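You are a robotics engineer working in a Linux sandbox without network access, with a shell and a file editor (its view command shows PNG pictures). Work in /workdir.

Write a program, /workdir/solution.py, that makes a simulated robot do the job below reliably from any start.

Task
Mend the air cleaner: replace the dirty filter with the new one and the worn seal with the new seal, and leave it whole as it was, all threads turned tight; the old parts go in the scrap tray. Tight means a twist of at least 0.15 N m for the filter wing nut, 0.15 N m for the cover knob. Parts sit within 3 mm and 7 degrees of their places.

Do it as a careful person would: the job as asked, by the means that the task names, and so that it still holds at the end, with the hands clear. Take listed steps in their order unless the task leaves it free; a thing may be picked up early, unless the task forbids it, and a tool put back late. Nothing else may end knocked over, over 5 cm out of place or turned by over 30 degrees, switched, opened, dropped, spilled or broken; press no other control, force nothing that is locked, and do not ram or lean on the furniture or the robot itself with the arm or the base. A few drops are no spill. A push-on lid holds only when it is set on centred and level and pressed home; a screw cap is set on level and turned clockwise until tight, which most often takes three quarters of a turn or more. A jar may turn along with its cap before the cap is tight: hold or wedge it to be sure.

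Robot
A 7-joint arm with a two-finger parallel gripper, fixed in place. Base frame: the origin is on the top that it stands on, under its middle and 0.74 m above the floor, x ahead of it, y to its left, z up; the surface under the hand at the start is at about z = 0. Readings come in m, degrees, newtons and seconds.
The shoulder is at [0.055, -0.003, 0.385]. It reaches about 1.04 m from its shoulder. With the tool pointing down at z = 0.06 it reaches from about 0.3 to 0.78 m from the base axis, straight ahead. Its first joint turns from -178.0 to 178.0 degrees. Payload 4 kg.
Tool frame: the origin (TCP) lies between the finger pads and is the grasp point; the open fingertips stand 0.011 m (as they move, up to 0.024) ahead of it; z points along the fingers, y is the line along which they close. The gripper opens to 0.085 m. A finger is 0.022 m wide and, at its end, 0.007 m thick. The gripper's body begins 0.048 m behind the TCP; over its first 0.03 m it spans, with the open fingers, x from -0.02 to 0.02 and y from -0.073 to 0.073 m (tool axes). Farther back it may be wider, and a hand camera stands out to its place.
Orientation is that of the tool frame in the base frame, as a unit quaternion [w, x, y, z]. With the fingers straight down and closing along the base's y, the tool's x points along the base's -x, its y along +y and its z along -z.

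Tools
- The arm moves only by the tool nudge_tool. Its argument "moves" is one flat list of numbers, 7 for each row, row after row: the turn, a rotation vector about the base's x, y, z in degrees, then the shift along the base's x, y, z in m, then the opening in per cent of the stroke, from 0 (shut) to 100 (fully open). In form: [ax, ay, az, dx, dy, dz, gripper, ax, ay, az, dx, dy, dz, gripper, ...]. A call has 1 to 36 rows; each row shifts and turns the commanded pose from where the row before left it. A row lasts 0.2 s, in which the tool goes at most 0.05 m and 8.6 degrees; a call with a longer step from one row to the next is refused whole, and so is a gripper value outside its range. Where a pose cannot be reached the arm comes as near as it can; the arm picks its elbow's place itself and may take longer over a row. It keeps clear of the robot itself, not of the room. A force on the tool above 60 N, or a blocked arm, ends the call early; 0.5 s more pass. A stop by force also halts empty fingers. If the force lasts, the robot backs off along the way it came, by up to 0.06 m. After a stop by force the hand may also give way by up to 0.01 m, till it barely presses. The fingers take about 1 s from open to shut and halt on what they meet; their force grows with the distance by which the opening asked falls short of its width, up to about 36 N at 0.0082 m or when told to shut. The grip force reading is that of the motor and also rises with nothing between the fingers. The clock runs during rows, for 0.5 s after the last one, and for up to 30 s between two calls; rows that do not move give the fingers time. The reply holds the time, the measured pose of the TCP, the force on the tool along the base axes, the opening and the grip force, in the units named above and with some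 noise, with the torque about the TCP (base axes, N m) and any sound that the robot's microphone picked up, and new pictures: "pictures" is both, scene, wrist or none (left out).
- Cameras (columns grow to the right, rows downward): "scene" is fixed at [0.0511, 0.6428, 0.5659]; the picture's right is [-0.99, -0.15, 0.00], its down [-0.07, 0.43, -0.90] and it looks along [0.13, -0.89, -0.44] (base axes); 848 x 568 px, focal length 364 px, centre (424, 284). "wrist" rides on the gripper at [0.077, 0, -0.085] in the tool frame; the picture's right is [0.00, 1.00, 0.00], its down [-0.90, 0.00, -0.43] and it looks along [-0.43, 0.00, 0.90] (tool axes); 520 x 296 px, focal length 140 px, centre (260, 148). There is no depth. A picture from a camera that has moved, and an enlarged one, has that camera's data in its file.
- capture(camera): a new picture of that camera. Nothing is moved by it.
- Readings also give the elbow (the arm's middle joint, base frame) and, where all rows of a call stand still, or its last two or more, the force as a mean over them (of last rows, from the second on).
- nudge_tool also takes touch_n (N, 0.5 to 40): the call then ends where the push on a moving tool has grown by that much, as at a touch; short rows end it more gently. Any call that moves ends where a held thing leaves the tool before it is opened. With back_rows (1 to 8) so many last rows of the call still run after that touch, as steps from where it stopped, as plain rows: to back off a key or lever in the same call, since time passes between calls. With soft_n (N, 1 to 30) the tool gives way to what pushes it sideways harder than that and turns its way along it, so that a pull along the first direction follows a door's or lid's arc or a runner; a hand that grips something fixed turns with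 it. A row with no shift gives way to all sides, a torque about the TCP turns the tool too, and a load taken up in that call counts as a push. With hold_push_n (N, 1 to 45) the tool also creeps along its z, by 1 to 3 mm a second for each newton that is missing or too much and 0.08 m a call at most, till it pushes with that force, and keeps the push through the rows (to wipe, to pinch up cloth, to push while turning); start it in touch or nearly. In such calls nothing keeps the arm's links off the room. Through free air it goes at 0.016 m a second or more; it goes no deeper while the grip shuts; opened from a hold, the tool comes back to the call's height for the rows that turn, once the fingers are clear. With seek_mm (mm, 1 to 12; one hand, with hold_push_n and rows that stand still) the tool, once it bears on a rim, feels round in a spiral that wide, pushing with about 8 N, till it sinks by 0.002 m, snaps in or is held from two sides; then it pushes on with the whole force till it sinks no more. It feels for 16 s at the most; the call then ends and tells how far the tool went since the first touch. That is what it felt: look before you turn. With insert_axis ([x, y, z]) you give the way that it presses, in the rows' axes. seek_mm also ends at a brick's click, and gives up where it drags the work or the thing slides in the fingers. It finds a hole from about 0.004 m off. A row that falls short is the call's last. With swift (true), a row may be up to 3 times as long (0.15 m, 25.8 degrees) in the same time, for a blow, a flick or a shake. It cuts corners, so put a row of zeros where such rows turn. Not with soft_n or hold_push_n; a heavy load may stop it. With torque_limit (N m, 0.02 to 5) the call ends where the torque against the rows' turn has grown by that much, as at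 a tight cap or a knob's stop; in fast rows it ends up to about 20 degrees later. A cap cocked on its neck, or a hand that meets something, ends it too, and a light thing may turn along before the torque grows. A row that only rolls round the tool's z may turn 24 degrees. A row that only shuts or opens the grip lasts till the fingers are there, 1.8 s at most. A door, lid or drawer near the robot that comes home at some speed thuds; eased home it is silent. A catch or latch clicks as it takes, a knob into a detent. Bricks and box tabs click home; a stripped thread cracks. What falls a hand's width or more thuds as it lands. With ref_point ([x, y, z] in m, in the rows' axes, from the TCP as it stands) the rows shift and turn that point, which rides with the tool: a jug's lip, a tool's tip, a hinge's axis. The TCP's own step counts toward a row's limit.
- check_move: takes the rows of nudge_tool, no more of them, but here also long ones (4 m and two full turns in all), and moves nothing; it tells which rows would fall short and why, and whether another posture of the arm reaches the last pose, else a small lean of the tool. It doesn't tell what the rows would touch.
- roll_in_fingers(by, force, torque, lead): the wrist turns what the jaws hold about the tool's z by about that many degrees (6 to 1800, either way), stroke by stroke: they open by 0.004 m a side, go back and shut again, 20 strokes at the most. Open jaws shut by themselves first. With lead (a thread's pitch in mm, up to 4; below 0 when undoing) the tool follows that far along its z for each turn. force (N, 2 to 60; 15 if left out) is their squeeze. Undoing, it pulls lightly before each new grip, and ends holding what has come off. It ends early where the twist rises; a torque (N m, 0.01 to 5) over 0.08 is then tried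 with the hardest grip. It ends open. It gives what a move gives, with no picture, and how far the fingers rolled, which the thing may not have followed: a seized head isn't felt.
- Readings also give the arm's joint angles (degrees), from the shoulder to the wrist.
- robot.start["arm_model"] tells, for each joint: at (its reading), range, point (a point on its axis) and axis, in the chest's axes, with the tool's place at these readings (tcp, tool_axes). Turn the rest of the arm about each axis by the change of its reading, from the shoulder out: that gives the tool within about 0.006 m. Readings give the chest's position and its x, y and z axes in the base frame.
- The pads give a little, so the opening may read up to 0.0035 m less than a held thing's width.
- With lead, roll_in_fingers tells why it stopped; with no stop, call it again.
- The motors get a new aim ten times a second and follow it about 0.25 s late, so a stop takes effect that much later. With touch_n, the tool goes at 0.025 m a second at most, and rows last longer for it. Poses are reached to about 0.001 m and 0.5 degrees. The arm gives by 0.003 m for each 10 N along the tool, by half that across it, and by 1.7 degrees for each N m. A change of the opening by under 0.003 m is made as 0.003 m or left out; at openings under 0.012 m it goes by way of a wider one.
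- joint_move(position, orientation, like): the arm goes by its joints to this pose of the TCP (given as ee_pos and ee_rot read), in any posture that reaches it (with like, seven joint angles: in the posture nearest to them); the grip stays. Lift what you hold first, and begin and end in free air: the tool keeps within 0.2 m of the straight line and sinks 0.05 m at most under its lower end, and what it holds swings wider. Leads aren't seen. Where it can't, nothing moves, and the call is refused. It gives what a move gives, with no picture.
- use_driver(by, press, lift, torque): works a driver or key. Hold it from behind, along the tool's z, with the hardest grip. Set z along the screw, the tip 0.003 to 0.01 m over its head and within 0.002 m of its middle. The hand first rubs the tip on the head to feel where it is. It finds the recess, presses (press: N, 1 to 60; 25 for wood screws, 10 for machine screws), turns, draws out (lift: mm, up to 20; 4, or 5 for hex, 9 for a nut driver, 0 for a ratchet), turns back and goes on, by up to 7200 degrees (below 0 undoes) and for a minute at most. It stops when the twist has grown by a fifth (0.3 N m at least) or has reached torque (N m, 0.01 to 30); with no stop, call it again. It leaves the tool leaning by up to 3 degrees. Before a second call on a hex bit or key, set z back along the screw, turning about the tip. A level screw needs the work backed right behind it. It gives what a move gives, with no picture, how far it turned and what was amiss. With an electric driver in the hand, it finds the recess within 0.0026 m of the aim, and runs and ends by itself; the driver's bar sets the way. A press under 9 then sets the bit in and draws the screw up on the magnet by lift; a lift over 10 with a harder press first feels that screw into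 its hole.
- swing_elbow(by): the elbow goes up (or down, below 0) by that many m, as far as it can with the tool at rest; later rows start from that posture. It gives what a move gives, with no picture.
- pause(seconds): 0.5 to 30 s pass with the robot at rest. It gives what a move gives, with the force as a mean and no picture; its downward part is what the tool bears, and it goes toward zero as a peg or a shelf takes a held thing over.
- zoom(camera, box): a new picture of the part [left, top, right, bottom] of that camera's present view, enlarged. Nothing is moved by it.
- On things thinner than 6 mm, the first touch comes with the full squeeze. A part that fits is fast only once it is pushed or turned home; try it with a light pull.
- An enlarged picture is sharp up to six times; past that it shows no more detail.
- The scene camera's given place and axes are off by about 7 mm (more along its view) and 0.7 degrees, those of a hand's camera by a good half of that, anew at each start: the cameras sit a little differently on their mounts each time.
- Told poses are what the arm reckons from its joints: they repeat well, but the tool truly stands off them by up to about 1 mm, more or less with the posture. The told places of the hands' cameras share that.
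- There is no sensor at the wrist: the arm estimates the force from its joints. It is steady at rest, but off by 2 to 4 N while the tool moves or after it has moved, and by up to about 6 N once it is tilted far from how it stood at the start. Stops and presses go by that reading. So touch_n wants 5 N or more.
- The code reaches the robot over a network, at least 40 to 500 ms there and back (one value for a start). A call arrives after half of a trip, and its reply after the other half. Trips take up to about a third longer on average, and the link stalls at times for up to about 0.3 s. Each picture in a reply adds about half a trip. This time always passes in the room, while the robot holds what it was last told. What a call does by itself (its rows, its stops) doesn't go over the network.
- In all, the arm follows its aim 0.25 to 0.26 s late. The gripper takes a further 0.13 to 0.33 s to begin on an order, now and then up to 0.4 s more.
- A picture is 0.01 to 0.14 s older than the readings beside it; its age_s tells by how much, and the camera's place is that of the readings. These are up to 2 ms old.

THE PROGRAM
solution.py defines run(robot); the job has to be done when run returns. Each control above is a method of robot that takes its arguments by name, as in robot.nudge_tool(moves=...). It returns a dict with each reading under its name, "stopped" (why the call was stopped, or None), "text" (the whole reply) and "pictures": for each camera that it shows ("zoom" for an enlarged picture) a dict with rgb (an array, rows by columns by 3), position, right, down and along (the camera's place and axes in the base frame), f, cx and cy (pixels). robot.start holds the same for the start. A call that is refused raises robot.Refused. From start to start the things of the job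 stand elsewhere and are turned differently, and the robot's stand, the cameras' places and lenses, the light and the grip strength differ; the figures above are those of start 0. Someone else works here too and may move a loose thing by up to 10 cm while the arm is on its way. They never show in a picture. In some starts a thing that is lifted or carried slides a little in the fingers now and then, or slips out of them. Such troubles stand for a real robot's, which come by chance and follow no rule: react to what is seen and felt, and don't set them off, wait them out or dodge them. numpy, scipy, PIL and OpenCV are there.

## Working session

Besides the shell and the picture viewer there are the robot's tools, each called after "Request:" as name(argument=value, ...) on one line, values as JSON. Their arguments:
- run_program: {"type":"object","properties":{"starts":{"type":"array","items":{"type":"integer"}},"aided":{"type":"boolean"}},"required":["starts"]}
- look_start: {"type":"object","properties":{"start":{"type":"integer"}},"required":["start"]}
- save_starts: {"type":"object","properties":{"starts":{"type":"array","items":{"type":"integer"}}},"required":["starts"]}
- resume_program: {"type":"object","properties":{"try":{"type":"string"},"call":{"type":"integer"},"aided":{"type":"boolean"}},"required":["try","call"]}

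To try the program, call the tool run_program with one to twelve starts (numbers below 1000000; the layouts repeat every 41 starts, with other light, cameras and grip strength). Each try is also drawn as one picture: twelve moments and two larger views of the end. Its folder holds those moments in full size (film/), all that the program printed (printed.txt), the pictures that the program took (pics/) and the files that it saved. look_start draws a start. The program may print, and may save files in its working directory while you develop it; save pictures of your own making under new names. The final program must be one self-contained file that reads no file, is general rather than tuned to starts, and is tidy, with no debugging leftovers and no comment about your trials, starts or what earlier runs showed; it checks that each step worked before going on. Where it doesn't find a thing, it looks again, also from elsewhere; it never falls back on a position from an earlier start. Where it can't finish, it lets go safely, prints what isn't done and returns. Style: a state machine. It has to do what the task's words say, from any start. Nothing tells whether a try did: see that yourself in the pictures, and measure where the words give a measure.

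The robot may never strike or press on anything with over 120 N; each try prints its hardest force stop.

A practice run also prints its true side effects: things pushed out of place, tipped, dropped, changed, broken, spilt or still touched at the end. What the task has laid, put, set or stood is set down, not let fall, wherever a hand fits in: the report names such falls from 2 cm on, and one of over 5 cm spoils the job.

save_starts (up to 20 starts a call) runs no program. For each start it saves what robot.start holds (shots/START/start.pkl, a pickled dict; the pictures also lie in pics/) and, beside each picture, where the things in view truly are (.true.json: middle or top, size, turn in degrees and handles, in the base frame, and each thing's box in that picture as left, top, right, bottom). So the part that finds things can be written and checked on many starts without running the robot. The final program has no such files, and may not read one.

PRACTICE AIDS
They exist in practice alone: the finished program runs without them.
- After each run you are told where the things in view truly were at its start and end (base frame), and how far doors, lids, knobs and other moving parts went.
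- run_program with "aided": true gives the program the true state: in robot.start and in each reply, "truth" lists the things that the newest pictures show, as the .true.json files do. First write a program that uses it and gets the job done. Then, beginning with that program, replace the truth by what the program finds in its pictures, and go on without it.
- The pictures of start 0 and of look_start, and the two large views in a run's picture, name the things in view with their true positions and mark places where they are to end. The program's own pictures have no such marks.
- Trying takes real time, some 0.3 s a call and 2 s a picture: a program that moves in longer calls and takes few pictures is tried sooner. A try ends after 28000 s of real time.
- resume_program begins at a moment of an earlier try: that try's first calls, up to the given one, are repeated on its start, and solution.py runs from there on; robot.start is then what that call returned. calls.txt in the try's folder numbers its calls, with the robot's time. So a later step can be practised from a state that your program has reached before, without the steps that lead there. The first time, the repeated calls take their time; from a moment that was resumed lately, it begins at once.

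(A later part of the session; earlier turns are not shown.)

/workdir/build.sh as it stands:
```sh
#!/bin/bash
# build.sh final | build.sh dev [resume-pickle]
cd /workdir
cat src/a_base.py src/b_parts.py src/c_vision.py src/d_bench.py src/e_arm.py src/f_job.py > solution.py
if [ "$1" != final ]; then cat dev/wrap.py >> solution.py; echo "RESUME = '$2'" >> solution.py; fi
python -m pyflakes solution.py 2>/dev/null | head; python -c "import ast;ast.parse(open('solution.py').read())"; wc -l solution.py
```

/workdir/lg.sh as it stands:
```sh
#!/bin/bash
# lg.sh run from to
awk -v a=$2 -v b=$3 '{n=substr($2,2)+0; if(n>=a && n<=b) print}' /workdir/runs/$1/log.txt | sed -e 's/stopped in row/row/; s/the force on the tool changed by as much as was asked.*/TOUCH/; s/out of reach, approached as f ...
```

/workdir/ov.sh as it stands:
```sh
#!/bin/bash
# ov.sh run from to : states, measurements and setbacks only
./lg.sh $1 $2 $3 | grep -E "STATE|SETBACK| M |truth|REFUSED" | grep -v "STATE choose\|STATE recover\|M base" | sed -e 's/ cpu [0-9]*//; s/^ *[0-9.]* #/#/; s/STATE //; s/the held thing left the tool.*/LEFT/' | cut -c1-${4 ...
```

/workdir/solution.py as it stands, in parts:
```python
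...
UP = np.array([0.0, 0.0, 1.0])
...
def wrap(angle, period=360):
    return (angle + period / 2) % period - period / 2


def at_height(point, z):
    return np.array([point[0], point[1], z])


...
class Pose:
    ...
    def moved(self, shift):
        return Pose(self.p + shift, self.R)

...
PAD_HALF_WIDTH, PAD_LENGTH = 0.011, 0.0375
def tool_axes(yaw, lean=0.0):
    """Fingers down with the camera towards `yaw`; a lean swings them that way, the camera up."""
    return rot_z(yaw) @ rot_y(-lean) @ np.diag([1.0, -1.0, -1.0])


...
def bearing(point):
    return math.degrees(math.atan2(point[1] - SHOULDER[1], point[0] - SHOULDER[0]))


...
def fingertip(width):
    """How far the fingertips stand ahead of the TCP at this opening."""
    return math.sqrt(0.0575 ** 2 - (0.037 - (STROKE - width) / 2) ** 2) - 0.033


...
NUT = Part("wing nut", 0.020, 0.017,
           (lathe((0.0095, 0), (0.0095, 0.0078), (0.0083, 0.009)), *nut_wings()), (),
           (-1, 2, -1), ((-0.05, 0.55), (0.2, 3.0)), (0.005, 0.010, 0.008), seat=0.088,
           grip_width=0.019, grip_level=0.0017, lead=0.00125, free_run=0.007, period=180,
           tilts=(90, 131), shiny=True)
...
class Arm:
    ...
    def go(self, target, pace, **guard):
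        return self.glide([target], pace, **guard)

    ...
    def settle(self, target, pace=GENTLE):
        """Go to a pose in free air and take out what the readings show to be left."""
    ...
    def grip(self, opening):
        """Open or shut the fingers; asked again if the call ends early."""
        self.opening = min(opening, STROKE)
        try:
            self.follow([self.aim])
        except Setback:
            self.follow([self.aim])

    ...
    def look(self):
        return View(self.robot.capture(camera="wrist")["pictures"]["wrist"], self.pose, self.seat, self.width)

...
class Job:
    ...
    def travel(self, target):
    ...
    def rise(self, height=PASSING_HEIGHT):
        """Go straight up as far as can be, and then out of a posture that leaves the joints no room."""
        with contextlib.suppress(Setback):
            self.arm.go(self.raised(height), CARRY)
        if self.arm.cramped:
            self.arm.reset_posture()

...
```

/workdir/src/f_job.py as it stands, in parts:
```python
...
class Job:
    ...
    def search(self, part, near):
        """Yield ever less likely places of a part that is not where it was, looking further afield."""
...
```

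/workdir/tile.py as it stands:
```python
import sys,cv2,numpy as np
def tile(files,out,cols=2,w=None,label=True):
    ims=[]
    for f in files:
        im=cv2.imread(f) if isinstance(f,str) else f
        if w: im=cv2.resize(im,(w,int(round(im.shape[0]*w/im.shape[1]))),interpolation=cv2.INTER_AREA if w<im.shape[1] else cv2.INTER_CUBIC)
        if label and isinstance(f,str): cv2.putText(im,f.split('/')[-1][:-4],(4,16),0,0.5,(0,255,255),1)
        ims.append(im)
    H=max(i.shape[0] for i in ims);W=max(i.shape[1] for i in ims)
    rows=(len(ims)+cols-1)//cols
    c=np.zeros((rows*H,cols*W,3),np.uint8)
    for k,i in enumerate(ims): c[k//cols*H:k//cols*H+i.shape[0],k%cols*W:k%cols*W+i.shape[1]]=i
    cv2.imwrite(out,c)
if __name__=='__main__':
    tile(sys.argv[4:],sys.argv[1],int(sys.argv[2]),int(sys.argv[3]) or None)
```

View /workdir/view/a.jpg

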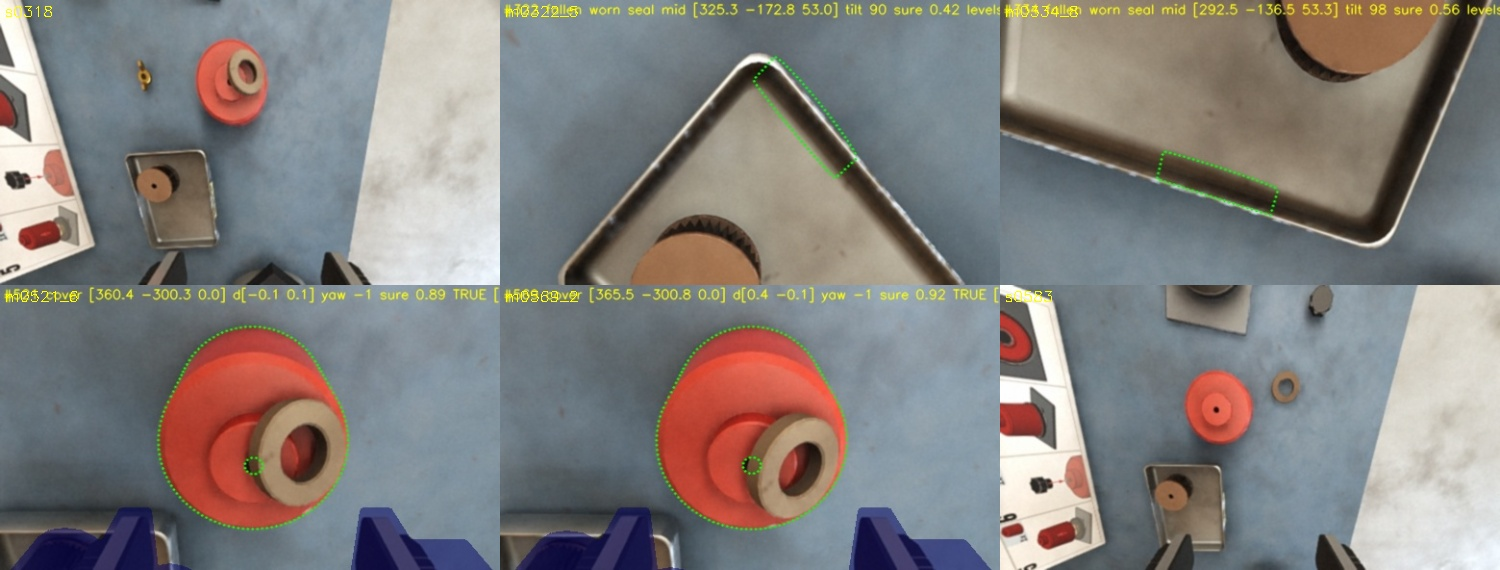

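```bash
cd /workdir && ./lg.sh 048_start203 196 215 | cut -c1-150; ./lg.sh 048_start203 260 283 | cut -c1-150; grep -n "TRUE" runs/048_start203/log.txt | grep "M base\|M cover\|plate" | cut -c1-140 | head -20
```

```text
 393.9 #196 n 1 [512.6 -195.7 120.3] yaw 67.0 lean -0.1 F [0.8, -1.6, 0.3] T -0.11 w 49.6 ff 0 j -21 24 40 69 
 397.2 #197 n 13 [512.7 -196.1 120.6] yaw -113.7 lean -0.4 F [0.0, -1.5, -1.0] T -0.04 w 49.6 ff 0 j 26 -29 42 -65 
 398.8 #198 n 1 [512.5 -195.9 120.4] yaw -113.7 lean -0.5 F [-0.7, -1.0, -1.0] T 0.0 w 17.6 ff 37 j 26 -29 42 -65 
 402.6 #199 n 16 [512.8 -195.5 120.8] yaw 67.0 lean -0.1 F [2.3, 1.7, -6.4] T -0.01 w 17.2 ff 38 j -22 26 40 68 
 404.4 #200 n 1 [512.8 -195.5 120.8] yaw 67.2 lean -0.1 F [0.5, -0.5, -0.6] T -0.03 w 49.6 ff 0 j -22 26 40 68 
 407.6 #201 n 13 [512.9 -196.6 120.6] yaw -113.7 lean -0.1 F [-0.1, -0.6, -0.7] T 0.01 w 49.6 ff 0 j 25 -28 41 -66 
 409.3 #202 n 1 [512.5 -196.1 120.6] yaw -113.5 lean -0.1 F [-0.2, -0.2, -0.4] T -0.03 w 17.6 ff 38 j 25 -28 41 -66 
 413.1 #203 n 16 [512.6 -195.3 121.1] yaw 66.5 lean -0.1 F [2.8, 0.5, -6.8] T -0.06 w 17.6 ff 37 j -21 25 40 69 
 414.9 #204 n 1 [512.6 -195.3 121.1] yaw 66.6 lean -0.1 F [0.9, -1.5, -0.9] T -0.05 w 49.6 ff 0 j -21 25 40 69 
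 418.2 #205 n 13 [512.9 -195.8 121.2] yaw -113.7 lean -0.4 F [0.4, -1.4, -0.6] T -0.02 w 49.6 ff 0 j 25 -29 41 -65 
 419.8 #206 n 1 [512.7 -195.5 121.8] yaw -113.8 lean -0.4 F [-0.4, -0.9, -0.5] T -0.08 w 17.6 ff 38 j 25 -29 42 -65 
 423.6 #207 n 16 [513.2 -196.1 125.1] yaw 66.4 lean -0.2 F [0.7, -1.4, -0.9] T -0.08 w 17.6 ff 38 j -22 25 41 68 
 423.6 #207 STATE lift_off wing nut cpu 7
 425.5 #208 n 15 {'tn': 8} [511.3 -195.7 129.8] yaw 65.2 lean -0.2 F [-0.6, -1.8, -2.0] T -0.3 w 5.2 ff 37 j -22 25 42 67 row 5: the held thing left t
 425.5 #208 text time: 425.5 | ee_pos: [0.5113, -0.1957, 0.1298] | ee_rot: [0.0, 0.842, 0.539, -0.002] | force: [-0.6, -1.8, -2.0] | torque: [0.29, 0.
 427.1 #209 . pause 0 {'seconds': 1} [511.3 -195.7 129.8] yaw 65.4 lean -0.2 F [0.2, -2.1, -1.2] T -0.24 w 5.6 ff 36 j -22 25 42 67 
 428.7 #210 n 13 {'tn': 8} [511.4 -195.6 129.8] yaw 66.7 lean -0.2 F [-2.7, -1.1, -3.0] T -0.37 w 6.0 ff 37 j -22 25 42 68 row 5: TOUCH
 430.2 #211 n 13 {'tn': 8} [512.7 -196.3 129.5] yaw 67.0 lean -0.2 F [0.7, -1.4, -3.3] T -0.17 w 5.6 ff 37 j -22 25 42 69 row 5: TOUCH
 431.8 #212 n 13 {'tn': 8} [512.6 -196.1 129.6] yaw 66.9 lean -0.2 F [-0.3, -1.3, -1.3] T -0.16 w 5.6 ff 37 j -22 25 42 69 row 4: TOUCH
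 433.3 #213 n 4 {'tn': 6} [512.4 -196.1 129.5] yaw 66.7 lean -0.0 F [-0.2, -1.3, -0.8] T -0.15 w 5.2 ff 37 j -22 25 41 68 row 4: TOUCH
 434.9 #214 n 5 {'tn': 6} [512.5 -196.1 129.5] yaw 66.2 lean -0.1 F [0.1, -1.3, -0.4] T -0.04 w 5.2 ff 36 j -22 25 41 68 row 5: TOUCH
 434.9 #214 SETBACK lift_off Setback the wing nut catches on the stud
 434.9 #215 truth [0.513, -0.196, 0.104] 0 [0.095, 0.112] stud [ 0.5129 -0.1957 0. ]
 434.9 #215 STATE recover wing nut cpu 7
 500.8 #260 M fallen wing nut mid [386.8 -225.6 6.9] tilt 131 sure 0.76 levels [0.0] TRUE [1.2 0.6 0.1] tilt 131
 500.8 #260 STATE choose wing nut cpu 10
 500.8 #260 STATE rescue wing nut cpu 10
 502.8 #261 n 1 [399.9 -121.2 187.2] yaw -94.6 lean 30.1 F [-1.5, -2.1, 0.6] T 0.0 w 62.4 ff 0 j 14 39 36 -132 
 502.8 #262 P [382.5 -222.6 26.5] rel 180 lean -20 cost 5.01
 508.4 #263 n 24 [370.3 -78.9 184.0] yaw 21.3 lean -0.1 F [0.0, -1.4, -1.1] T -0.03 w 62.4 ff 0 j -44 38 36 -4 
 513.8 #264 n 24 [382.9 -222.8 186.7] yaw 145.2 lean -19.9 F [-1.0, -1.1, -0.6] T 0.03 w 62.4 ff 0 j -72 91 47 93 
 515.1 #265 n 3 [382.8 -222.9 186.2] yaw 145.3 lean -20.0 F [-0.9, -0.9, -0.1] T 0.02 w 62.4 ff 0 j -71 91 47 93 
 517.5 #266 . swing 0 {'by': 0.3} [382.9 -222.8 186.6] yaw 145.3 lean -20.0 F [0.1, -0.2, -0.3] T -0.12 w 62.4 ff 0 j -24 82 11 98 oor 
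 521.2 #267 n 15 [382.3 -222.7 62.9] yaw 145.3 lean -19.9 F [-0.6, -1.7, 1.0] T 0.13 w 62.4 ff 0 j -35 134 36 52 
 522.4 #268 n 3 [383.0 -223.0 53.6] yaw 145.3 lean -20.0 F [-0.1, -1.1, 0.5] T 0.07 w 62.4 ff 0 j -35 136 38 52 
 524.6 #269 n 8 {'tn': 6} [382.9 -223.0 26.5] yaw 145.3 lean -20.0 F [0.4, -1.0, -0.5] T -0.04 w 62.4 ff 0 j -34 140 42 50 
 526.4 #270 n 1 [382.2 -222.1 29.4] yaw 145.4 lean -20.1 F [-1.5, 0.3, 8.2] T -0.05 w 9.2 ff 38 j -34 140 42 50 
 529.4 #271 n 12 {'tn': 10} [382.6 -222.4 56.8] yaw 145.3 lean -20.0 F [-0.1, -1.3, -1.8] T -0.04 w 9.2 ff 38 j -35 135 37 52 
 529.4 #271 STATE lay_aside wing nut cpu 10
 529.4 #272 P [257.5 -253.9 30.8] rel -63 lean 55 cost 0.22
 532.9 #273 n 9 [383.1 -223.2 190.7] yaw 145.3 lean -19.8 F [-0.3, -1.8, -1.6] T 0.0 w 9.2 ff 38 j -22 73 10 107 
 540.3 #274 n 34 [339.9 -96.4 91.6] yaw 3.1 lean -0.1 F [0.4, -2.1, -0.8] T -0.04 w 9.2 ff 38 j 0 0 6 22 
 547.7 #275 n 34 [257.9 -254.3 82.9] yaw -114.5 lean 55.1 F [-0.4, -1.9, 2.6] T 0.03 w 9.2 ff 38 j 55 -44 15 -74 
 548.9 #276 n 3 [257.8 -254.2 80.4] yaw -114.6 lean 55.0 F [-1.2, -2.3, 2.5] T 0.14 w 9.2 ff 38 j 54 -45 15 -74 
 553.4 #277 . swing 0 {'by': 0.3} [257.5 -253.8 80.4] yaw -115.0 lean 55.0 F [-1.6, -3.2, 1.8] T 0.02 w 9.2 ff 38 j 34 53 18 -171 oor 
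 554.8 #278 n 4 [257.9 -254.3 66.0] yaw -115.0 lean 55.0 F [-0.9, -2.9, 2.4] T -0.11 w 9.2 ff 38 j 36 45 15 -166 
 558.6 #279 n 26 {'tn': 6} [257.6 -254.4 41.3] yaw -114.9 lean 54.9 F [-1.6, -3.0, 3.4] T 0.05 w 9.2 ff 38 j 39 27 11 -150 row 16: TOUCH
 560.1 #280 n 14 {'tn': 6} [257.3 -254.4 40.9] yaw -115.0 lean 55.0 F [-1.1, -3.1, 2.0] T 0.01 w 8.8 ff 38 j 39 27 10 -150 row 4: TOUCH
 561.5 #281 n 1 [257.3 -254.4 40.9] yaw -115.0 lean 55.0 F [-1.2, -3.1, 2.4] T 0.01 w 29.1 ff 0 j 39 27 10 -150 
 563.3 #282 n 6 [271.5 -224.1 63.7] yaw -115.0 lean 55.0 F [-1.9, -4.7, 2.1] T -0.1 w 29.1 ff 0 j 37 25 18 -149 
 565.7 #283 n 9 [271.8 -224.2 188.0] yaw -115.0 lean 55.0 F [-1.6, -1.9, 1.6] T 0.03 w 29.1 ff 0 j 45 31 30 -141 
 565.7 #283 STATE choose wing nut cpu 10
 565.7 #283 STATE find wing nut cpu 10
18:  26.6 #21  M cover [518.2 -195.0 30.0] d[4.9 1.1] yaw -1 sure 0.38 TRUE [-5.2 -1.0 0.0] tilt 0
27:  44.3 #32  M plate 93 TRUE 95.0
41:  57.8 #41  M cover [511.9 -195.8 30.0] d[-0.7 -0.1] yaw 0 sure 0.93 TRUE [1.1 -0.2 0.0] tilt 0
128: 233.9 #120  M cover [512.2 -195.7 30.0] d[-0.5 -0.2] yaw 0 sure 0.97 TRUE [0.8 -0.3 0.0] tilt 0
129: 233.9 #120  M cover [512.3 -195.7 30.0] d[0.0 -0.0] yaw -0 sure 0.99 TRUE [0.7 -0.3 0.0] tilt 0
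151: 268.2 #140  M cover [540.8 -379.3 0.0] d[0.8 0.7] yaw -1 sure 0.97 TRUE [0.2 -0.7 0.0] tilt 0
166: 280.8 #152  M base [512.9 -195.7 0.0] d[0.6 0.0] yaw 0 sure 0.96 TRUE [0.1 -0.3 0.5] tilt 0
256: 453.6 #231  M base [513.0 -196.0 0.0] d[0.1 -0.3] yaw 0 sure 0.96 TRUE [-0.0 0.0 0.5] tilt 0
```

```bash
cd /workdir && ./ov.sh 048_start223 100 240 150;  ./lg.sh 048_start223 120 134 | cut -c1-150; python tile.py view/a.jpg 3 500 runs/048_start223/s01[01]*.jpg runs/048_start223/m01[12]* runs/048_start203/m0260* runs/048_start203/m0296*
```

```text
#104 SETBACK set_down Setback FORCED DROP: LEFT
#105 truth [0.293, -0.708, -0.728] 180 [-0.74, -0.717] stud [ 0.5674 -0.2567 0. ]
#107 find knob
#111 M spot knob [683.6 -140.5] 0.46 [331.1 -530.5] 0.44 [563.6 -183.0] 0.41 TRUE [0.293, -0.708, -0.728]
#116 M fallen knob mid [702.6 -125.4 11.5] tilt 0 sure 0.32 levels [0.0] TRUE [-409.6 -582.6 -739.5] tilt 180
#121 M fallen knob mid [717.5 -114.1 15.6] tilt 90 sure 0.47 levels [0.0] TRUE [-424.5 -593.9 -743.6] tilt 180
#121 rescue knob
#131 SETBACK rescue Setback the fingers missed the knob
#132 truth [0.293, -0.708, -0.728] 180 [-0.74, -0.717] stud [ 0.5674 -0.2567 0. ]
#134 find knob
#138 M spot knob [475.6 -59.2] 0.61 [500.6 -79.2] 0.57 [953.1 -119.2] 0.46 TRUE [0.293, -0.708, -0.728]
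#142 M fallen knob mid [493.6 -76.3 19.6] tilt 90 sure 0.31 levels [0.0 4.0 30.0] TRUE [-200.6 -631.7 -747.6] tilt 180
#146 M fallen knob mid [486.2 -99.5 44.8] tilt 67 sure 0.33 levels [0.0 4.0 30.0] TRUE [-193.2 -608.5 -772.8] tilt 180
#150 M fallen knob mid [488.6 -103.4 18.8] tilt 67 sure 0.41 levels [0.0 4.0 30.0] TRUE [-195.6 -604.6 -746.8] tilt 180
#154 M fallen knob mid [489.9 -104.3 18.8] tilt 67 sure 0.37 levels [0.0 4.0 30.0] TRUE [-196.9 -603.7 -746.8] tilt 180
#159 M fallen knob mid [961.4 -134.2 15.6] tilt 90 sure 0.25 levels [0.0] TRUE [-668.4 -573.8 -743.6] tilt 180
#162 M fallen knob mid [947.2 -115.4 15.6] tilt 90 sure 0.26 levels [0.0] TRUE [-654.2 -592.6 -743.6] tilt 180
#173 M spot knob [472.5 -57.5] 0.55 [547.5 425.0] 0.55 [592.5 380.0] 0.50 TRUE [0.293, -0.708, -0.728]
#177 M fallen knob mid [569.1 448.6 11.5] tilt 0 sure 0.00 levels [0.0] TRUE [-276.1 -1156.6 -739.5] tilt 180
#180 M fallen knob mid [598.2 399.9 11.5] tilt 0 sure 0.00 levels [0.0] TRUE [-305.2 -1107.9 -739.5] tilt 180
#184 M fallen knob mid [632.5 375.6 11.5] tilt 0 sure 0.00 levels [0.0] TRUE [-339.5 -1083.6 -739.5] tilt 180
#203 M spot knob [520.0 447.5] 0.55 [1045.0 -92.5] 0.50 [490.0 -75.0] 0.50 TRUE [0.293, -0.708, -0.728]
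#207 M fallen knob mid [544.3 473.4 11.5] tilt 0 sure 0.00 levels [0.0] TRUE [-251.3 -1181.4 -739.5] tilt 180
#217 M fallen knob mid [452.4 410.3 14.8] tilt 67 sure 0.32 levels [0.0] TRUE [-159.4 -1118.3 -742.8] tilt 180
#220 M fallen knob mid [451.4 409.1 14.8] tilt 67 sure 0.30 levels [0.0] TRUE [-158.4 -1117.1 -742.8] tilt 180
#225 M fallen knob mid [702.6 -583.4 31.2] tilt 55 sure 0.56 levels [0.0 10.0] TRUE [-409.6 -124.6 -759.2] tilt 180
#228 M fallen knob mid [710.0 -579.6 14.8] tilt 67 sure 0.29 levels [0.0 10.0] TRUE [-417.0 -128.4 -742.8] tilt 180
#228 rescue knob
#237 SETBACK rescue Setback the fingers missed the knob
#238 truth [0.293, -0.708, -0.728] 180 [-0.74, -0.717] stud [ 0.5674 -0.2567 0. ]
#240 find knob
 251.6 #120 n 3 [599.8 -164.0 186.2] yaw 18.7 lean 30.1 F [-0.8, -1.9, 1.5] T 0.2 w 60.4 ff 0 j -33 3 14 45 
 251.6 #121 M fallen knob mid [717.5 -114.1 15.6] tilt 90 sure 0.47 levels [0.0] TRUE [-424.5 -593.9 -743.6] tilt 180
 251.6 #121 STATE choose knob cpu 9
 251.6 #121 STATE rescue knob cpu 9
 255.2 #122 n 1 [599.8 -164.1 186.3] yaw 18.7 lean 30.1 F [-0.8, -1.9, 1.5] T 0.19 w 52.5 ff 0 j -33 3 14 45 
 255.2 #123 P [711.9 -104.0 26.5] rel -52 lean 45 cost 8.72
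 257.2 #124 n 3 [599.7 -164.3 188.3] yaw 18.7 lean 30.2 F [-0.5, -2.0, 1.2] T 0.17 w 52.5 ff 0 j -33 3 15 45 
 263.3 #125 n 27 [712.2 -104.5 347.8] yaw -61.4 lean 45.2 F [0.3, 0.9, 0.1] T 0.04 w 52.5 ff 0 j 25 32 50 -85 
 265.5 #126 n 7 [712.1 -103.8 186.5] yaw -61.2 lean 45.1 F [0.5, 0.9, 1.0] T 0.01 w 52.5 ff 0 j 30 34 33 -99 
 269.0 #127 n 14 [711.8 -103.5 68.9] yaw -61.1 lean 44.8 F [-0.8, 0.4, 1.6] T 0.08 w 52.5 ff 0 j 32 34 24 -109 
 270.4 #128 n 3 [712.2 -103.9 69.3] yaw -61.2 lean 45.0 F [-0.5, 0.7, 0.9] T 0.05 w 52.5 ff 0 j 32 34 24 -109 
 271.7 #129 n 3 [711.7 -103.8 59.9] yaw -61.2 lean 45.0 F [-0.4, -0.6, 2.5] T 0.05 w 52.5 ff 0 j 32 34 23 -109 
 274.3 #130 n 9 {'tn': 6} [711.6 -103.7 26.0] yaw -61.2 lean 44.9 F [-0.5, 0.8, 2.0] T 0.05 w 52.5 ff 0 j 33 33 22 -111 
 276.1 #131 n 1 [711.9 -103.9 26.1] yaw -61.0 lean 45.0 F [0.0, 1.1, 0.3] T -0.04 w 0.0 ff 25 j 33 33 22 -111 
 276.1 #131 SETBACK rescue Setback the fingers missed the knob
 276.1 #132 truth [0.293, -0.708, -0.728] 180 [-0.74, -0.717] stud [ 0.5674 -0.2567 0. ]
 276.1 #132 STATE recover knob cpu 9
 278.4 #133 n 1 [711.7 -104.4 26.2] yaw -61.1 lean 45.0 F [-1.0, -0.1, 0.8] T 0.03 w 60.4 ff 0 j 33 33 22 -111 
 281.1 #134 n 10 [711.2 -103.9 186.3] yaw -61.0 lean 44.9 F [0.2, 0.9, 0.0] T -0.01 w 60.4 ff 0 j 30 34 32 -99 
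 281.1 #134 STATE choose knob cpu 9
 281.1 #134 STATE find knob cpu 9
```

View /workdir/view/a.jpg

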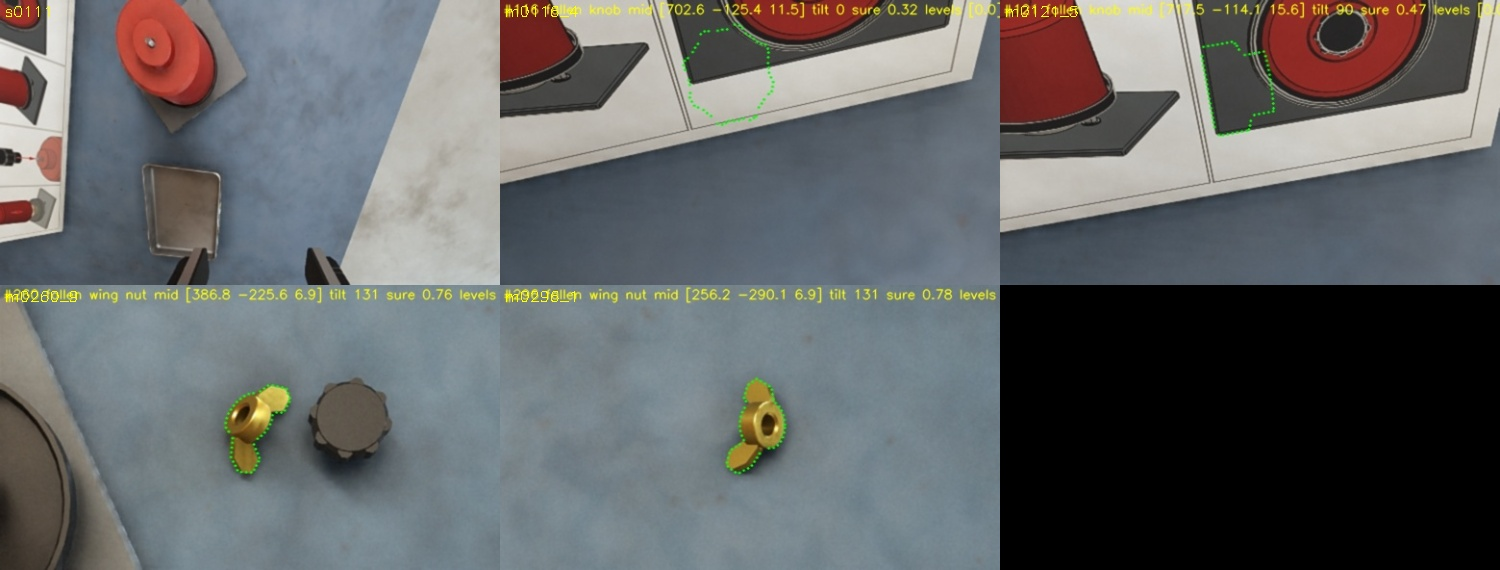

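```bash
cd /workdir && for r in runs/04[3-8]*; do n=$(grep -c "STATE rescue wing nut" $r/log.txt 2>/dev/null); [ "${n:-0}" -gt 0 ] && { echo "== $r"; awk '/M fallen wing nut/{f=$0} /STATE rescue wing nut/{s=f; sub(/.*fallen wing nut/,"",s); sub(/levels.*TRUE/,"",s); printf "%s %s ", $2, s; p=1} p&&/ P /&&!q{s=$0; sub(/.*rel/,"rel",s); printf "%s ", s; q=1} q&&/nudge 1 /{match($0,/F \[.*ff [0-9]+/); print substr($0,RSTART,RLENGTH); p=0;q=0} p&&/SETBACK/{print "SB"; p=0;q=0}' $r/log.txt | cut -c1-190; }; done
```

```text
== runs/045_start1
#415  mid [93.9 -396.1 8.5] tilt 0 sure 0.55  [0.1 1.1 0.5] tilt 0 rel 0 lean 0 cost 0.01 F [-1.4, -0.2, -0.7] T 0.21 w 38.1 ff 30
#442  mid [93.9 -396.1 8.5] tilt 0 sure 0.55  [0.1 1.1 0.5] tilt 0 rel 0 lean 0 cost 0.03 F [1.0, 0.3, -0.9] T 0.2 w 29.1 ff 30
#473  mid [93.9 -396.1 8.5] tilt 0 sure 0.55  [0.1 1.1 0.5] tilt 0 rel 0 lean 0 cost 0.00 F [-0.3, -0.7, 0.6] T 0.08 w 29.1 ff 30
#504  mid [93.9 -396.1 8.5] tilt 0 sure 0.55  [0.1 1.1 0.5] tilt 0 rel 0 lean 0 cost 0.00 F [-0.4, -0.8, 0.1] T 0.16 w 29.1 ff 30
#532  mid [93.9 -396.1 8.5] tilt 0 sure 0.55  [0.1 1.1 0.5] tilt 0 rel 0 lean 0 cost 0.00 F [-0.4, 0.5, -0.1] T 0.16 w 28.8 ff 30
#560  mid [93.9 -396.1 8.5] tilt 0 sure 0.55  [0.1 1.1 0.5] tilt 0 rel 0 lean 0 cost 0.00 F [-2.0, -0.5, -0.8] T 0.34 w 28.8 ff 29
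#652  mid [93.9 -396.1 8.5] tilt 0 sure 0.55  [0.1 1.1 0.5] tilt 0 rel 0 lean 0 cost 0.00 F [-0.1, -1.3, -0.6] T 0.09 w 28.8 ff 30
#682  mid [93.9 -396.1 8.5] tilt 0 sure 0.55  [0.1 1.1 0.5] tilt 0 rel 0 lean 0 cost 0.00 F [-1.1, -0.2, 0.3] T 0.17 w 28.8 ff 30
#711  mid [93.9 -396.1 8.5] tilt 0 sure 0.55  [0.1 1.1 0.5] tilt 0 rel 0 lean 0 cost 0.00 F [-1.3, -1.0, 0.8] T 0.01 w 28.8 ff 30
== runs/045_start33
#225  mid [57.3 -259.0 6.9] tilt 131 sure 0.49  [0.7 0.0 0.1] tilt 131 rel 152 lean 0 cost 12.66 F [0.1, -1.0, 3.2] T 0.11 w 37.4 ff 20
#261  mid [356.4 -436.5 6.9] tilt 131 sure 0.55  [-0.4 0.5 0.1] tilt 131 rel -0 lean -20 cost 0.28 F [1.9, 1.1, -0.1] T 0.19 w 16.6 ff 22
== runs/045_start34
#216  mid [537.8 -267.8 6.9] tilt 131 sure 0.62  [0.2 -0.2 8.1] tilt 131 rel 30 lean 15 cost 0.15 F [-0.2, 0.9, 0.0] T 0.03 w 43.2 ff 6
#240  mid [537.8 -267.8 6.9] tilt 131 sure 0.62  [0.2 -0.2 8.1] tilt 131 rel 30 lean 15 cost 0.12 F [1.2, 2.0, 0.7] T -0.03 w 42.3 ff 5
#272  mid [537.8 -267.8 6.9] tilt 131 sure 0.62  [0.2 -0.2 8.1] tilt 131 SB
#284  mid [537.1 -267.7 6.9] tilt 131 sure 0.79  [0.9 -0.3 8.1] tilt 131 SB
#294  mid [537.2 -267.7 6.9] tilt 131 sure 0.79  [0.8 -0.3 8.1] tilt 131 SB
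#304  mid [537.4 -268.0 6.9] tilt 131 sure 0.75  [0.6 -0.0 8.1] tilt 131 SB
#314  mid [537.3 -267.5 6.9] tilt 131 sure 0.74  [0.7 -0.5 8.1] tilt 131 SB
#324  mid [537.3 -268.0 6.9] tilt 131 sure 0.83  [0.7 -0.0 8.1] tilt 131 SB
#333  mid [537.2 -267.7 6.9] tilt 131 sure 0.79  [0.8 -0.3 8.1] tilt 131 SB
#342  mid [537.3 -267.9 6.9] tilt 131 sure 0.81  [0.7 -0.1 8.1] tilt 131 SB
#351  mid [537.4 -267.5 6.9] tilt 131 sure 0.87  [0.6 -0.5 8.1] tilt 131 SB
== runs/046_start86
#421  mid [518.4 -339.5 9.5] tilt 90 sure 0.75  [-1.4 0.5 -0.5] tilt 90 rel 59 lean -35 cost 2.25 F [-1.3, -0.6, 1.3] T -0.04 w 16.4 ff 31
#452  mid [619.8 -185.1 9.5] tilt 90 sure 0.65  [-1.8 0.1 -0.5] tilt 90 rel 59 lean 45 cost 0.75 F [-1.9, 0.7, 7.0] T -0.19 w 19.6 ff 31
#486  mid [611.1 -121.4 8.5] tilt 0 sure 0.73  [-1.1 0.4 0.5] tilt 0 rel -92 lean 0 cost 0.41 F [-0.7, 0.2, -0.3] T -0.06 w 18.9 ff 31
== runs/046_start90
#226  mid [239.8 551.8 16.5] tilt 180 sure 0.70  [1.2 2.2 22.5] tilt 0 SB
#244  mid [240.7 552.8 38.5] tilt 0 sure 0.44  [0.3 1.2 0.5] tilt 0 rel 30 lean 15 cost 5.68 F [2.4, -1.3, 5.5] T 0.1 w 40.2 ff 25
== runs/046_start93
#245  mid [368.9 -427.7 9.5] tilt 90 sure 0.70  [0.1 -0.3 -0.5] tilt 90 rel -66 lean 30 cost 6.47 F [3.7, -0.6, 5.4] T -0.18 w 19.5 ff 26
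== runs/048_start203
#260  mid [386.8 -225.6 6.9] tilt 131 sure 0.76  [1.2 0.6 0.1] tilt 131 rel 180 lean -20 cost 5.01 F [-1.5, 0.3, 8.2] T -0.05 w 9.2 ff 38
#296  mid [256.2 -290.1 6.9] tilt 131 sure 0.78  [0.8 0.1 0.1] tilt 131 rel 18 lean -20 cost 0.34 F [2.4, -0.7, 3.0] T 0.0 w 9.2 ff 37
#323  mid [235.9 -292.2 6.9] tilt 131 sure 0.87  [1.1 0.2 0.1] tilt 131 rel -129 lean 0 cost 5.82 F [-0.4, -2.2, 0.7] T -0.07 w 40.0 ff 37
#356  mid [233.0 -301.2 6.9] tilt 131 sure 0.60  [-0.0 0.2 0.1] tilt 131 rel -64 lean 30 cost 6.43 F [1.4, 1.1, 8.5] T -0.03 w 34.8 ff 38
#379  mid [228.0 -307.7 6.9] tilt 131 sure 0.69  [1.0 -0.3 0.1] tilt 131 rel -65 lean 30 cost 6.45 F [1.8, 0.4, 10.0] T -0.18 w 34.8 ff 36
#402  mid [225.7 -310.5 6.9] tilt 131 sure 0.80  [0.3 0.5 0.1] tilt 131 rel -63 lean 30 cost 6.44 F [1.1, -0.2, 9.1] T -0.09 w 35.2 ff 36
#425  mid [221.5 -318.1 6.9] tilt 131 sure 0.76  [0.5 0.1 0.1] tilt 131 rel -68 lean 30 cost 6.52 F [0.9, -0.2, 8.1] T -0.07 w 34.4 ff 38
#449  mid [217.4 -325.1 6.9] tilt 131 sure 0.80  [0.6 0.1 0.1] tilt 131 rel 108 lean -20 cost 6.71 F [0.9, 0.3, 9.2] T -0.12 w 34.0 ff 31
#471  mid [214.8 -327.4 6.9] tilt 131 sure 0.75  [1.2 -0.6 0.1] tilt 131 rel 106 lean -20 cost 6.69 F [4.5, 4.6, 28.3] T 0.03 w 14.9 ff 37
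#495  mid [212.7 -330.2 6.9] tilt 131 sure 0.78  [0.3 0.2 0.1] tilt 131 rel 99 lean -20 cost 6.63 F [3.3, 4.3, 17.6] T -0.18 w 32.8 ff 36
#519  mid [211.1 -332.6 6.9] tilt 131 sure 0.84  [0.9 0.6 0.1] tilt 131 rel 97 lean -20 cost 6.65 F [3.9, 4.9, 26.8] T -0.18 w 14.9 ff 37
#544  mid [209.6 -333.9 6.9] tilt 131 sure 0.81  [0.4 -0.1 0.1] tilt 131 rel 98 lean -20 cost 6.71 F [4.4, 7.4, 25.0] T -0.09 w 15.2 ff 38
#573  mid [205.8 -335.4 6.9] tilt 131 sure 0.75  [1.2 0.4 0.1] tilt 131 rel 99 lean -20 cost 6.81 F [4.5, 5.7, 27.7] T -0.1 w 14.4 ff 35
```

```bash
cd /workdir && cat > dev/looks.py <<'E'
import re,glob,sys,numpy as np
rows=[]
for f in sorted(glob.glob("/workdir/runs/04[2-8]*/log.txt")):
    L=open(f).read().splitlines(); prev=None
    for l in L:
        m=re.search(r"#(\d+)\s+M fallen (.*) mid \[(.*?)\] tilt (\d+) sure ([\d.]+) levels \[(.*?)\] TRUE \[(.*?)\] tilt (\d+)",l)
        if not m: continue
        cur=dict(run=f.split("/")[3],n=int(m[1]),part=m[2],mid=np.array(m[3].split(),float),tilt=int(m[4]),sure=float(m[5]),err=np.linalg.norm(np.array(m[7].split(),float)),tt=int(m[8]))
        single = cur["sure"]<0.21 or cur["sure"]>0.6
        if prev and prev["part"]==cur["part"] and cur["n"]-prev["n"]<8:
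            rows.append((prev,cur)); prev=None
        else:
            if prev: rows.append((prev,))
            prev=cur if cur["sure"]>=0.21 else None
    if prev: rows.append((prev,))
ev={"knob":.46,"worn seal":.52,"new seal":.52}
for r in rows:
    b=max(r,key=lambda x:x["sure"])
    if b["sure"]<=ev.get(b["part"],.42): 
        if b["err"]<6: print("MISS",b["run"],b["n"],b["part"],[x["sure"] for x in r])
        continue
    d=np.linalg.norm(r[0]["mid"]-r[-1]["mid"])
    if b["sure"]<0.72 or b["err"]>8: print("ok " if b["err"]<8 else "BAD",b["run"][:11],b["n"],b["part"],[x["sure"] for x in r],[x["tilt"] for x in r],"d %.0f err %.0f tt %d"%(d,b["err"],b["tt"]))
E
python dev/looks.py | sort | awk '{k=$1" "$2" "$4; c[k]++; if(c[k]<=2) print}' | cut -c1-110
```

```text
BAD 045_start27 178 cover [0.55, 0.47] [30, 31] d 4 err 20 tt 149
BAD 045_start27 304 cover [0.44, 0.23] [6, 90] d 35 err 37 tt 148
BAD 045_start34 216 wing nut [0.62] [131] d 0 err 8 tt 131
BAD 045_start34 284 wing nut [0.79] [131] d 0 err 8 tt 131
BAD 045_start35 103 knob [0.62] [0] d 0 err 173 tt 0
BAD 045_start40 110 knob [0.7] [0] d 0 err 187 tt 0
BAD 045_start40 301 new seal [0.73] [0] d 0 err 14 tt 0
BAD 045_start40 522 cover [0.53, 0.64] [90, 90] d 0 err 383 tt 0
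BAD 045_start40 544 cover [0.68] [90] d 0 err 387 tt 0
BAD 045_start40 756 knob [0.8] [180] d 0 err 187 tt 0
BAD 046_start83 116 knob [0.94] [180] d 0 err 90 tt 0
BAD 046_start83 136 knob [0.64] [0] d 0 err 142 tt 0
BAD 046_start83 471 worn seal [0.75] [0] d 0 err 345 tt 10
BAD 046_start90 226 wing nut [0.7] [180] d 0 err 23 tt 0
BAD 046_start91 228 knob [0.47, 0.0] [67, 0] d 167 err 268 tt 0
BAD 048_start20 334 worn seal [0.56, 0.24] [98, 90] d 40 err 197 tt 32
BAD 048_start22 1076 knob [0.26, 0.49] [0, 67] d 8 err 866 tt 180
BAD 048_start22 121 knob [0.32, 0.47] [0, 90] d 19 err 1042 tt 180
MISS 046_start91 140 knob [0.44, 0.25]
MISS 046_start91 241 knob [0.44, 0.38]
ok  042_start12 323 worn seal [0.71] [0] d 0 err 0 tt 0
ok  042_start12 401 new seal [0.7] [0] d 0 err 1 tt 0
ok  042_start21 384 new seal [0.7] [0] d 0 err 1 tt 0
ok  042_start21 481 wing nut [0.65] [0] d 0 err 1 tt 0
ok  045_start1 414 wing nut [0.55] [0] d 0 err 1 tt 0
ok  045_start1 587 knob [0.51] [180] d 0 err 1 tt 0
ok  045_start1 620 knob [0.6] [67] d 0 err 2 tt 69
ok  045_start23 146 knob [0.69] [67] d 0 err 2 tt 65
ok  045_start24 362 new seal [0.67] [0] d 0 err 2 tt 0
ok  045_start27 106 knob [0.52] [67] d 0 err 2 tt 68
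ok  045_start29 104 knob [0.54] [0] d 0 err 1 tt 180
ok  045_start33 225 wing nut [0.49] [131] d 0 err 1 tt 131
ok  045_start33 261 wing nut [0.55] [131] d 0 err 1 tt 131
ok  045_start33 542 new filter [0.47, 0.56] [15, 11] d 7 err 6 tt 180
ok  045_start33 683 new seal [0.71] [0] d 0 err 0 tt 0
ok  045_start34 272 new seal [0.71] [0] d 0 err 0 tt 0
ok  045_start35 495 knob [0.59] [0] d 0 err 1 tt 180
ok  045_start35 545 knob [0.5] [67] d 0 err 2 tt 67
ok  045_start37 410 new seal [0.7] [0] d 0 err 0 tt 0
ok  045_start37 649 knob [0.58] [67] d 0 err 2 tt 67
ok  045_start37 687 knob [0.53] [67] d 0 err 2 tt 67
ok  045_start4 135 knob [0.54] [67] d 0 err 2 tt 65
ok  045_start4 190 knob [0.64] [0] d 0 err 1 tt 0
ok  045_start40 788 knob [0.59] [90] d 0 err 1 tt 90
ok  046_start82 580 knob [0.62] [67] d 0 err 3 tt 68
ok  046_start83 351 worn seal [0.58] [11] d 0 err 3 tt 10
ok  046_start83 389 worn seal [0.58] [12] d 0 err 1 tt 10
ok  046_start83 756 knob [0.63] [67] d 0 err 2 tt 69
ok  046_start85 392 wing nut [0.67] [0] d 0 err 1 tt 0
ok  046_start86 452 wing nut [0.65] [90] d 0 err 2 tt 90
ok  046_start86 512 wing nut [0.65] [0] d 0 err 2 tt 0
ok  046_start89 543 knob [0.49] [180] d 0 err 1 tt 0
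ok  046_start89 570 knob [0.54] [67] d 0 err 2 tt 67
ok  046_start90 244 wing nut [0.27, 0.44] [131, 0] d 58 err 1 tt 0
ok  046_start90 274 wing nut [0.65] [0] d 0 err 1 tt 0
ok  046_start93 245 wing nut [0.7] [90] d 0 err 1 tt 90
ok  047_start27 170 cover [0.35, 0.7] [87, 87] d 2 err 5 tt 92
ok  047_start27 193 cover [0.49, 0.67] [87, 87] d 2 err 6 tt 92
ok  048_start20 158 knob [0.57, 0.49] [67, 90] d 1 err 2 tt 67
ok  048_start20 316 worn seal [0.71] [0] d 0 err 0 tt 0
ok  048_start20 356 wing nut [0.59, 0.6] [131, 131] d 0 err 0 tt 131
ok  048_start20 379 wing nut [0.69] [131] d 0 err 1 tt 131
ok  048_start21 171 cover [0.66] [93] d 0 err 1 tt 92
ok  048_start21 411 new filter [0.63] [90] d 0 err 0 tt 90
ok  048_start21 468 new filter [0.65] [90] d 0 err 1 tt 90
```

```bash
cd /workdir && ./lg.sh 048_start203 329 345 | cut -c1-130; ls runs/048_start203/state_*; cat > dev/exp_nut1.py <<'E'
def _truth(job):
    job.arm.robot.capture(camera="scene"); job.arm.look(); t = _S["truth"].get("filter wing nut", {})
    return "%s tilt %s" % (t.get("centre"), t.get("tilt"))
def flip(job, pose, path, width=0.0):
    arm = job.arm
    axis = at_height(pose.R[:, 2], 0); axis /= np.linalg.norm(axis)
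    head = math.degrees(math.atan2(axis[1], axis[0]))
    yaw = min((head, head + 180), key=lambda y: abs(wrap(y - bearing(pose.p))))
    foot = at_height(pose.p, 0)
    def hand(s, h): return Pose(foot + axis * (s + PAD_HALF_WIDTH) + UP * (h + fingertip(width)), tool_axes(yaw))
    arm.grip(width)
    job.travel(hand(*path[0]).moved(UP * 0.03)); arm.settle(hand(*path[0]))
    for p in path[1:]:
        arm.go(hand(*p), 0.0015); print(" ", p, _truth(job), arm.reading["force"])
    job.rise()
def _report(job):
    pose = job.bench.loose[NUT]
    print(_truth(job), pose.tilt)
    flip(job, pose, [(0.018, 0.012), (0.013, 0.012), (0.008, 0.0135), (0.004, 0.016), (0.0, 0.017), (-0.004, 0.018), (-0.008, 0.018), (-0.012, 0.018), (-0.018, 0.018), (-0.024, 0.018)])
    print(_truth(job))
E
./build.sh dev /workdir/runs/048_start203/state_296.pkl && cat dev/exp_nut1.py >> solution.py
```

```text
 655.8 #329 n 15 [235.5 -291.4 61.4] yaw 172.0 lean 0.2 F [-0.8, -1.0, 0.6] T 0.07 w 62.0 ff 0 j 9 -38 10 -91 
 657.0 #330 n 3 [235.2 -292.2 61.2] yaw 172.0 lean 0.2 F [-1.3, -0.9, 0.6] T 0.01 w 62.0 ff 0 j 9 -38 10 -91 
 658.4 #331 n 4 [235.3 -291.9 50.9] yaw 172.0 lean 0.2 F [0.2, -1.5, 1.1] T -0.07 w 62.0 ff 0 j 7 -38 8 -90 
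 660.6 #332 n 8 {'tn': 6} [235.4 -292.4 23.8] yaw 172.0 lean -0.2 F [-0.4, -2.2, 0.3] T -0.07 w 62.0 ff 0 j 1 -39 2 -89 
 662.8 #333 n 1 [235.4 -292.3 24.1] yaw 172.0 lean -0.2 F [-0.4, -2.2, 0.7] T -0.07 w 40.0 ff 37 j 1 -39 2 -89 
 665.8 #334 n 12 {'tn': 10} [235.1 -292.5 54.7] yaw 172.0 lean -0.2 F [0.4, -0.5, -0.8] T -0.06 w 40.0 ff 37 j 7 -39 8 -90 
 665.8 #334 STATE lay_aside wing nut cpu 13
 665.8 #335 P [246.7 -278.1 31.5] rel -62 lean 55 cost 0.20
 668.5 #336 n 8 [234.8 -292.4 168.3] yaw 171.9 lean 0.1 F [0.1, -2.1, -1.7] T -0.13 w 40.0 ff 37 j 26 -25 30 -102 
 673.9 #337 n 24 [246.9 -278.7 82.6] yaw -118.1 lean 54.9 F [-0.8, -1.7, 1.7] T -0.03 w 39.6 ff 36 j 50 -17 11 -99 
 675.1 #338 n 3 [246.8 -278.5 81.3] yaw -118.1 lean 54.8 F [-1.0, -3.0, 2.0] T -0.06 w 39.6 ff 37 j 50 -17 10 -99 
 678.6 #339 . swing 0 {'by': 0.3} [247.1 -278.4 81.4] yaw -118.1 lean 54.8 F [-0.9, -3.5, 0.8] T -0.18 w 39.6 ff 36 j 34 58 18 -17
 680.0 #340 n 4 [246.3 -278.6 66.7] yaw -118.2 lean 54.9 F [-1.1, -2.4, 2.2] T 0.01 w 39.6 ff 36 j 37 50 14 -168 
 686.0 #341 n 26 {'tn': 6} [246.1 -278.3 22.4] yaw -118.1 lean 54.8 F [-1.0, -3.0, 3.7] T -0.08 w 39.6 ff 36 j 39 26 9 -149 row 26
 687.7 #342 n 4 {'tn': 6} [246.4 -278.3 22.3] yaw -118.3 lean 55.2 F [-1.6, -3.1, 3.7] T -0.02 w 39.6 ff 36 j 39 26 10 -149 row 4:
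 689.1 #343 n 1 [246.4 -278.3 22.3] yaw -118.3 lean 55.2 F [-1.5, -3.3, 3.4] T -0.05 w 60.4 ff 0 j 39 26 10 -149 
 690.9 #344 n 6 [262.3 -249.4 45.4] yaw -118.3 lean 55.0 F [-1.5, -4.8, 1.7] T -0.14 w 60.4 ff 0 j 37 24 17 -148 
 693.4 #345 n 9 [261.9 -249.6 184.9] yaw -118.3 lean 55.0 F [-0.8, -2.6, 0.1] T -0.16 w 60.4 ff 0 j 46 31 28 -138 
 693.4 #345 STATE choose wing nut cpu 14
 693.4 #345 STATE find wing nut cpu 14
runs/048_start203/state_109.pkl
runs/048_start203/state_140.pkl
runs/048_start203/state_217.pkl
runs/048_start203/state_221.pkl
runs/048_start203/state_247.pkl
runs/048_start203/state_260.pkl
runs/048_start203/state_283.pkl
runs/048_start203/state_296.pkl
runs/048_start203/state_316.pkl
runs/048_start203/state_32.pkl
runs/048_start203/state_323.pkl
runs/048_start203/state_345.pkl
runs/048_start203/state_356.pkl
runs/048_start203/state_371.pkl
runs/048_start203/state_379.pkl
runs/048_start203/state_393.pkl
runs/048_start203/state_402.pkl
runs/048_start203/state_416.pkl
runs/048_start203/state_425.pkl
runs/048_start203/state_439.pkl
runs/048_start203/state_449.pkl
runs/048_start203/state_462.pkl
runs/048_start203/state_471.pkl
runs/048_start203/state_487.pkl
runs/048_start203/state_495.pkl
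runs/048_start203/state_510.pkl
runs/048_start203/state_519.pkl
runs/048_start203/state_535.pkl
runs/048_start203/state_544.pkl
runs/048_start203/state_564.pkl
runs/048_start203/state_573.pkl
2100 solution.py
```

Request:
resume_program(try="048_start203", call=296, aided=true)

```text
start 203: the program ran to its end; ended at 622 s after 40 calls; force stops 0; side effects: none; picture: runs/049_start203/film.png
truly, at the start (base frame, m): air cleaner base middle [0.513, -0.196, 0.069], turned -85.0 degrees; new seal middle [0.646, -0.291, 0.005], turned 168.0 degrees; new filter middle [0.42, -0.423, 0.024], turned -81.0 degrees; air cleaner cover middle [0.513, -0.196, 0.079], turned -85.0 degrees; cover knob middle [0.513, -0.196, 0.139], turned -85.0 degrees; scrap tray top [0.325, -0.014, 0.004], turned -45.0 degrees
truly, at the end (base frame, m): air cleaner base middle [0.513, -0.196, 0.069], turned -70.0 degrees; new seal middle [0.646, -0.291, 0.005], turned 168.0 degrees; new filter middle [0.42, -0.423, 0.024], turned -81.0 degrees; air cleaner cover middle [0.541, -0.38, 0.049], turned -100.0 degrees; filter wing nut middle [0.25, -0.289, 0.009], turned 56.0 degrees; cover knob middle [0.35, -0.22, 0.012], turned -15.0 degrees; dirty filter middle [0.513, -0.196, 0.064], turned -70.0 degrees; worn seal middle [0.513, -0.196, 0.035], turned -70.0 degrees; scrap tray top [0.325, -0.014, 0.004], turned -45.0 degrees; scrap tray middle [0.325, -0.014, 0.015], turned -45.0 degrees
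[0.257, -0.29, 0.007] tilt 131 130.99990431167762
  (0.013, 0.012) [0.257, -0.29, 0.007] tilt 131 [1.3, -1.1, 0.9]
  (0.008, 0.0135) [0.255, -0.289, 0.008] tilt 117 [0.5, -0.9, -0.6]
  (0.004, 0.016) [0.25, -0.289, 0.009] tilt 90 [-1.0, -1.1, -0.9]
  (0.0, 0.017) [0.25, -0.289, 0.009] tilt 90 [0.1, -1.4, -0.3]
  (-0.004, 0.018) [0.25, -0.289, 0.009] tilt 90 [0.0, -1.4, -1.2]
  (-0.008, 0.018) [0.25, -0.289, 0.009] tilt 90 [0.3, -2.4, -1.4]
  (-0.012, 0.018) [0.25, -0.289, 0.009] tilt 90 [0.8, -1.5, -0.9]
  (-0.018, 0.018) [0.25, -0.289, 0.009] tilt 90 [1.5, -1.8, -0.1]
  (-0.024, 0.018) [0.25, -0.289, 0.009] tilt 90 [2.4, -1.6, -0.7]
[0.25, -0.289, 0.009] tilt 90
```

```bash
cd /workdir && sed -i 's/    flip(job, pose, \[.*/    flip(job, pose, [(0.018, 0.012), (0.008, 0.013), (0.004, 0.014), (0.0, 0.0145), (-0.003, 0.015), (-0.006, 0.015), (-0.009, 0.015), (-0.012, 0.015), (-0.015, 0.015),(-0.018, 0.015), (-0.024, 0.015)])/' dev/exp_nut1.py && ./build.sh dev /workdir/runs/048_start203/state_296.pkl && cat dev/exp_nut1.py >> solution.py
```

```text
2100 solution.py
```

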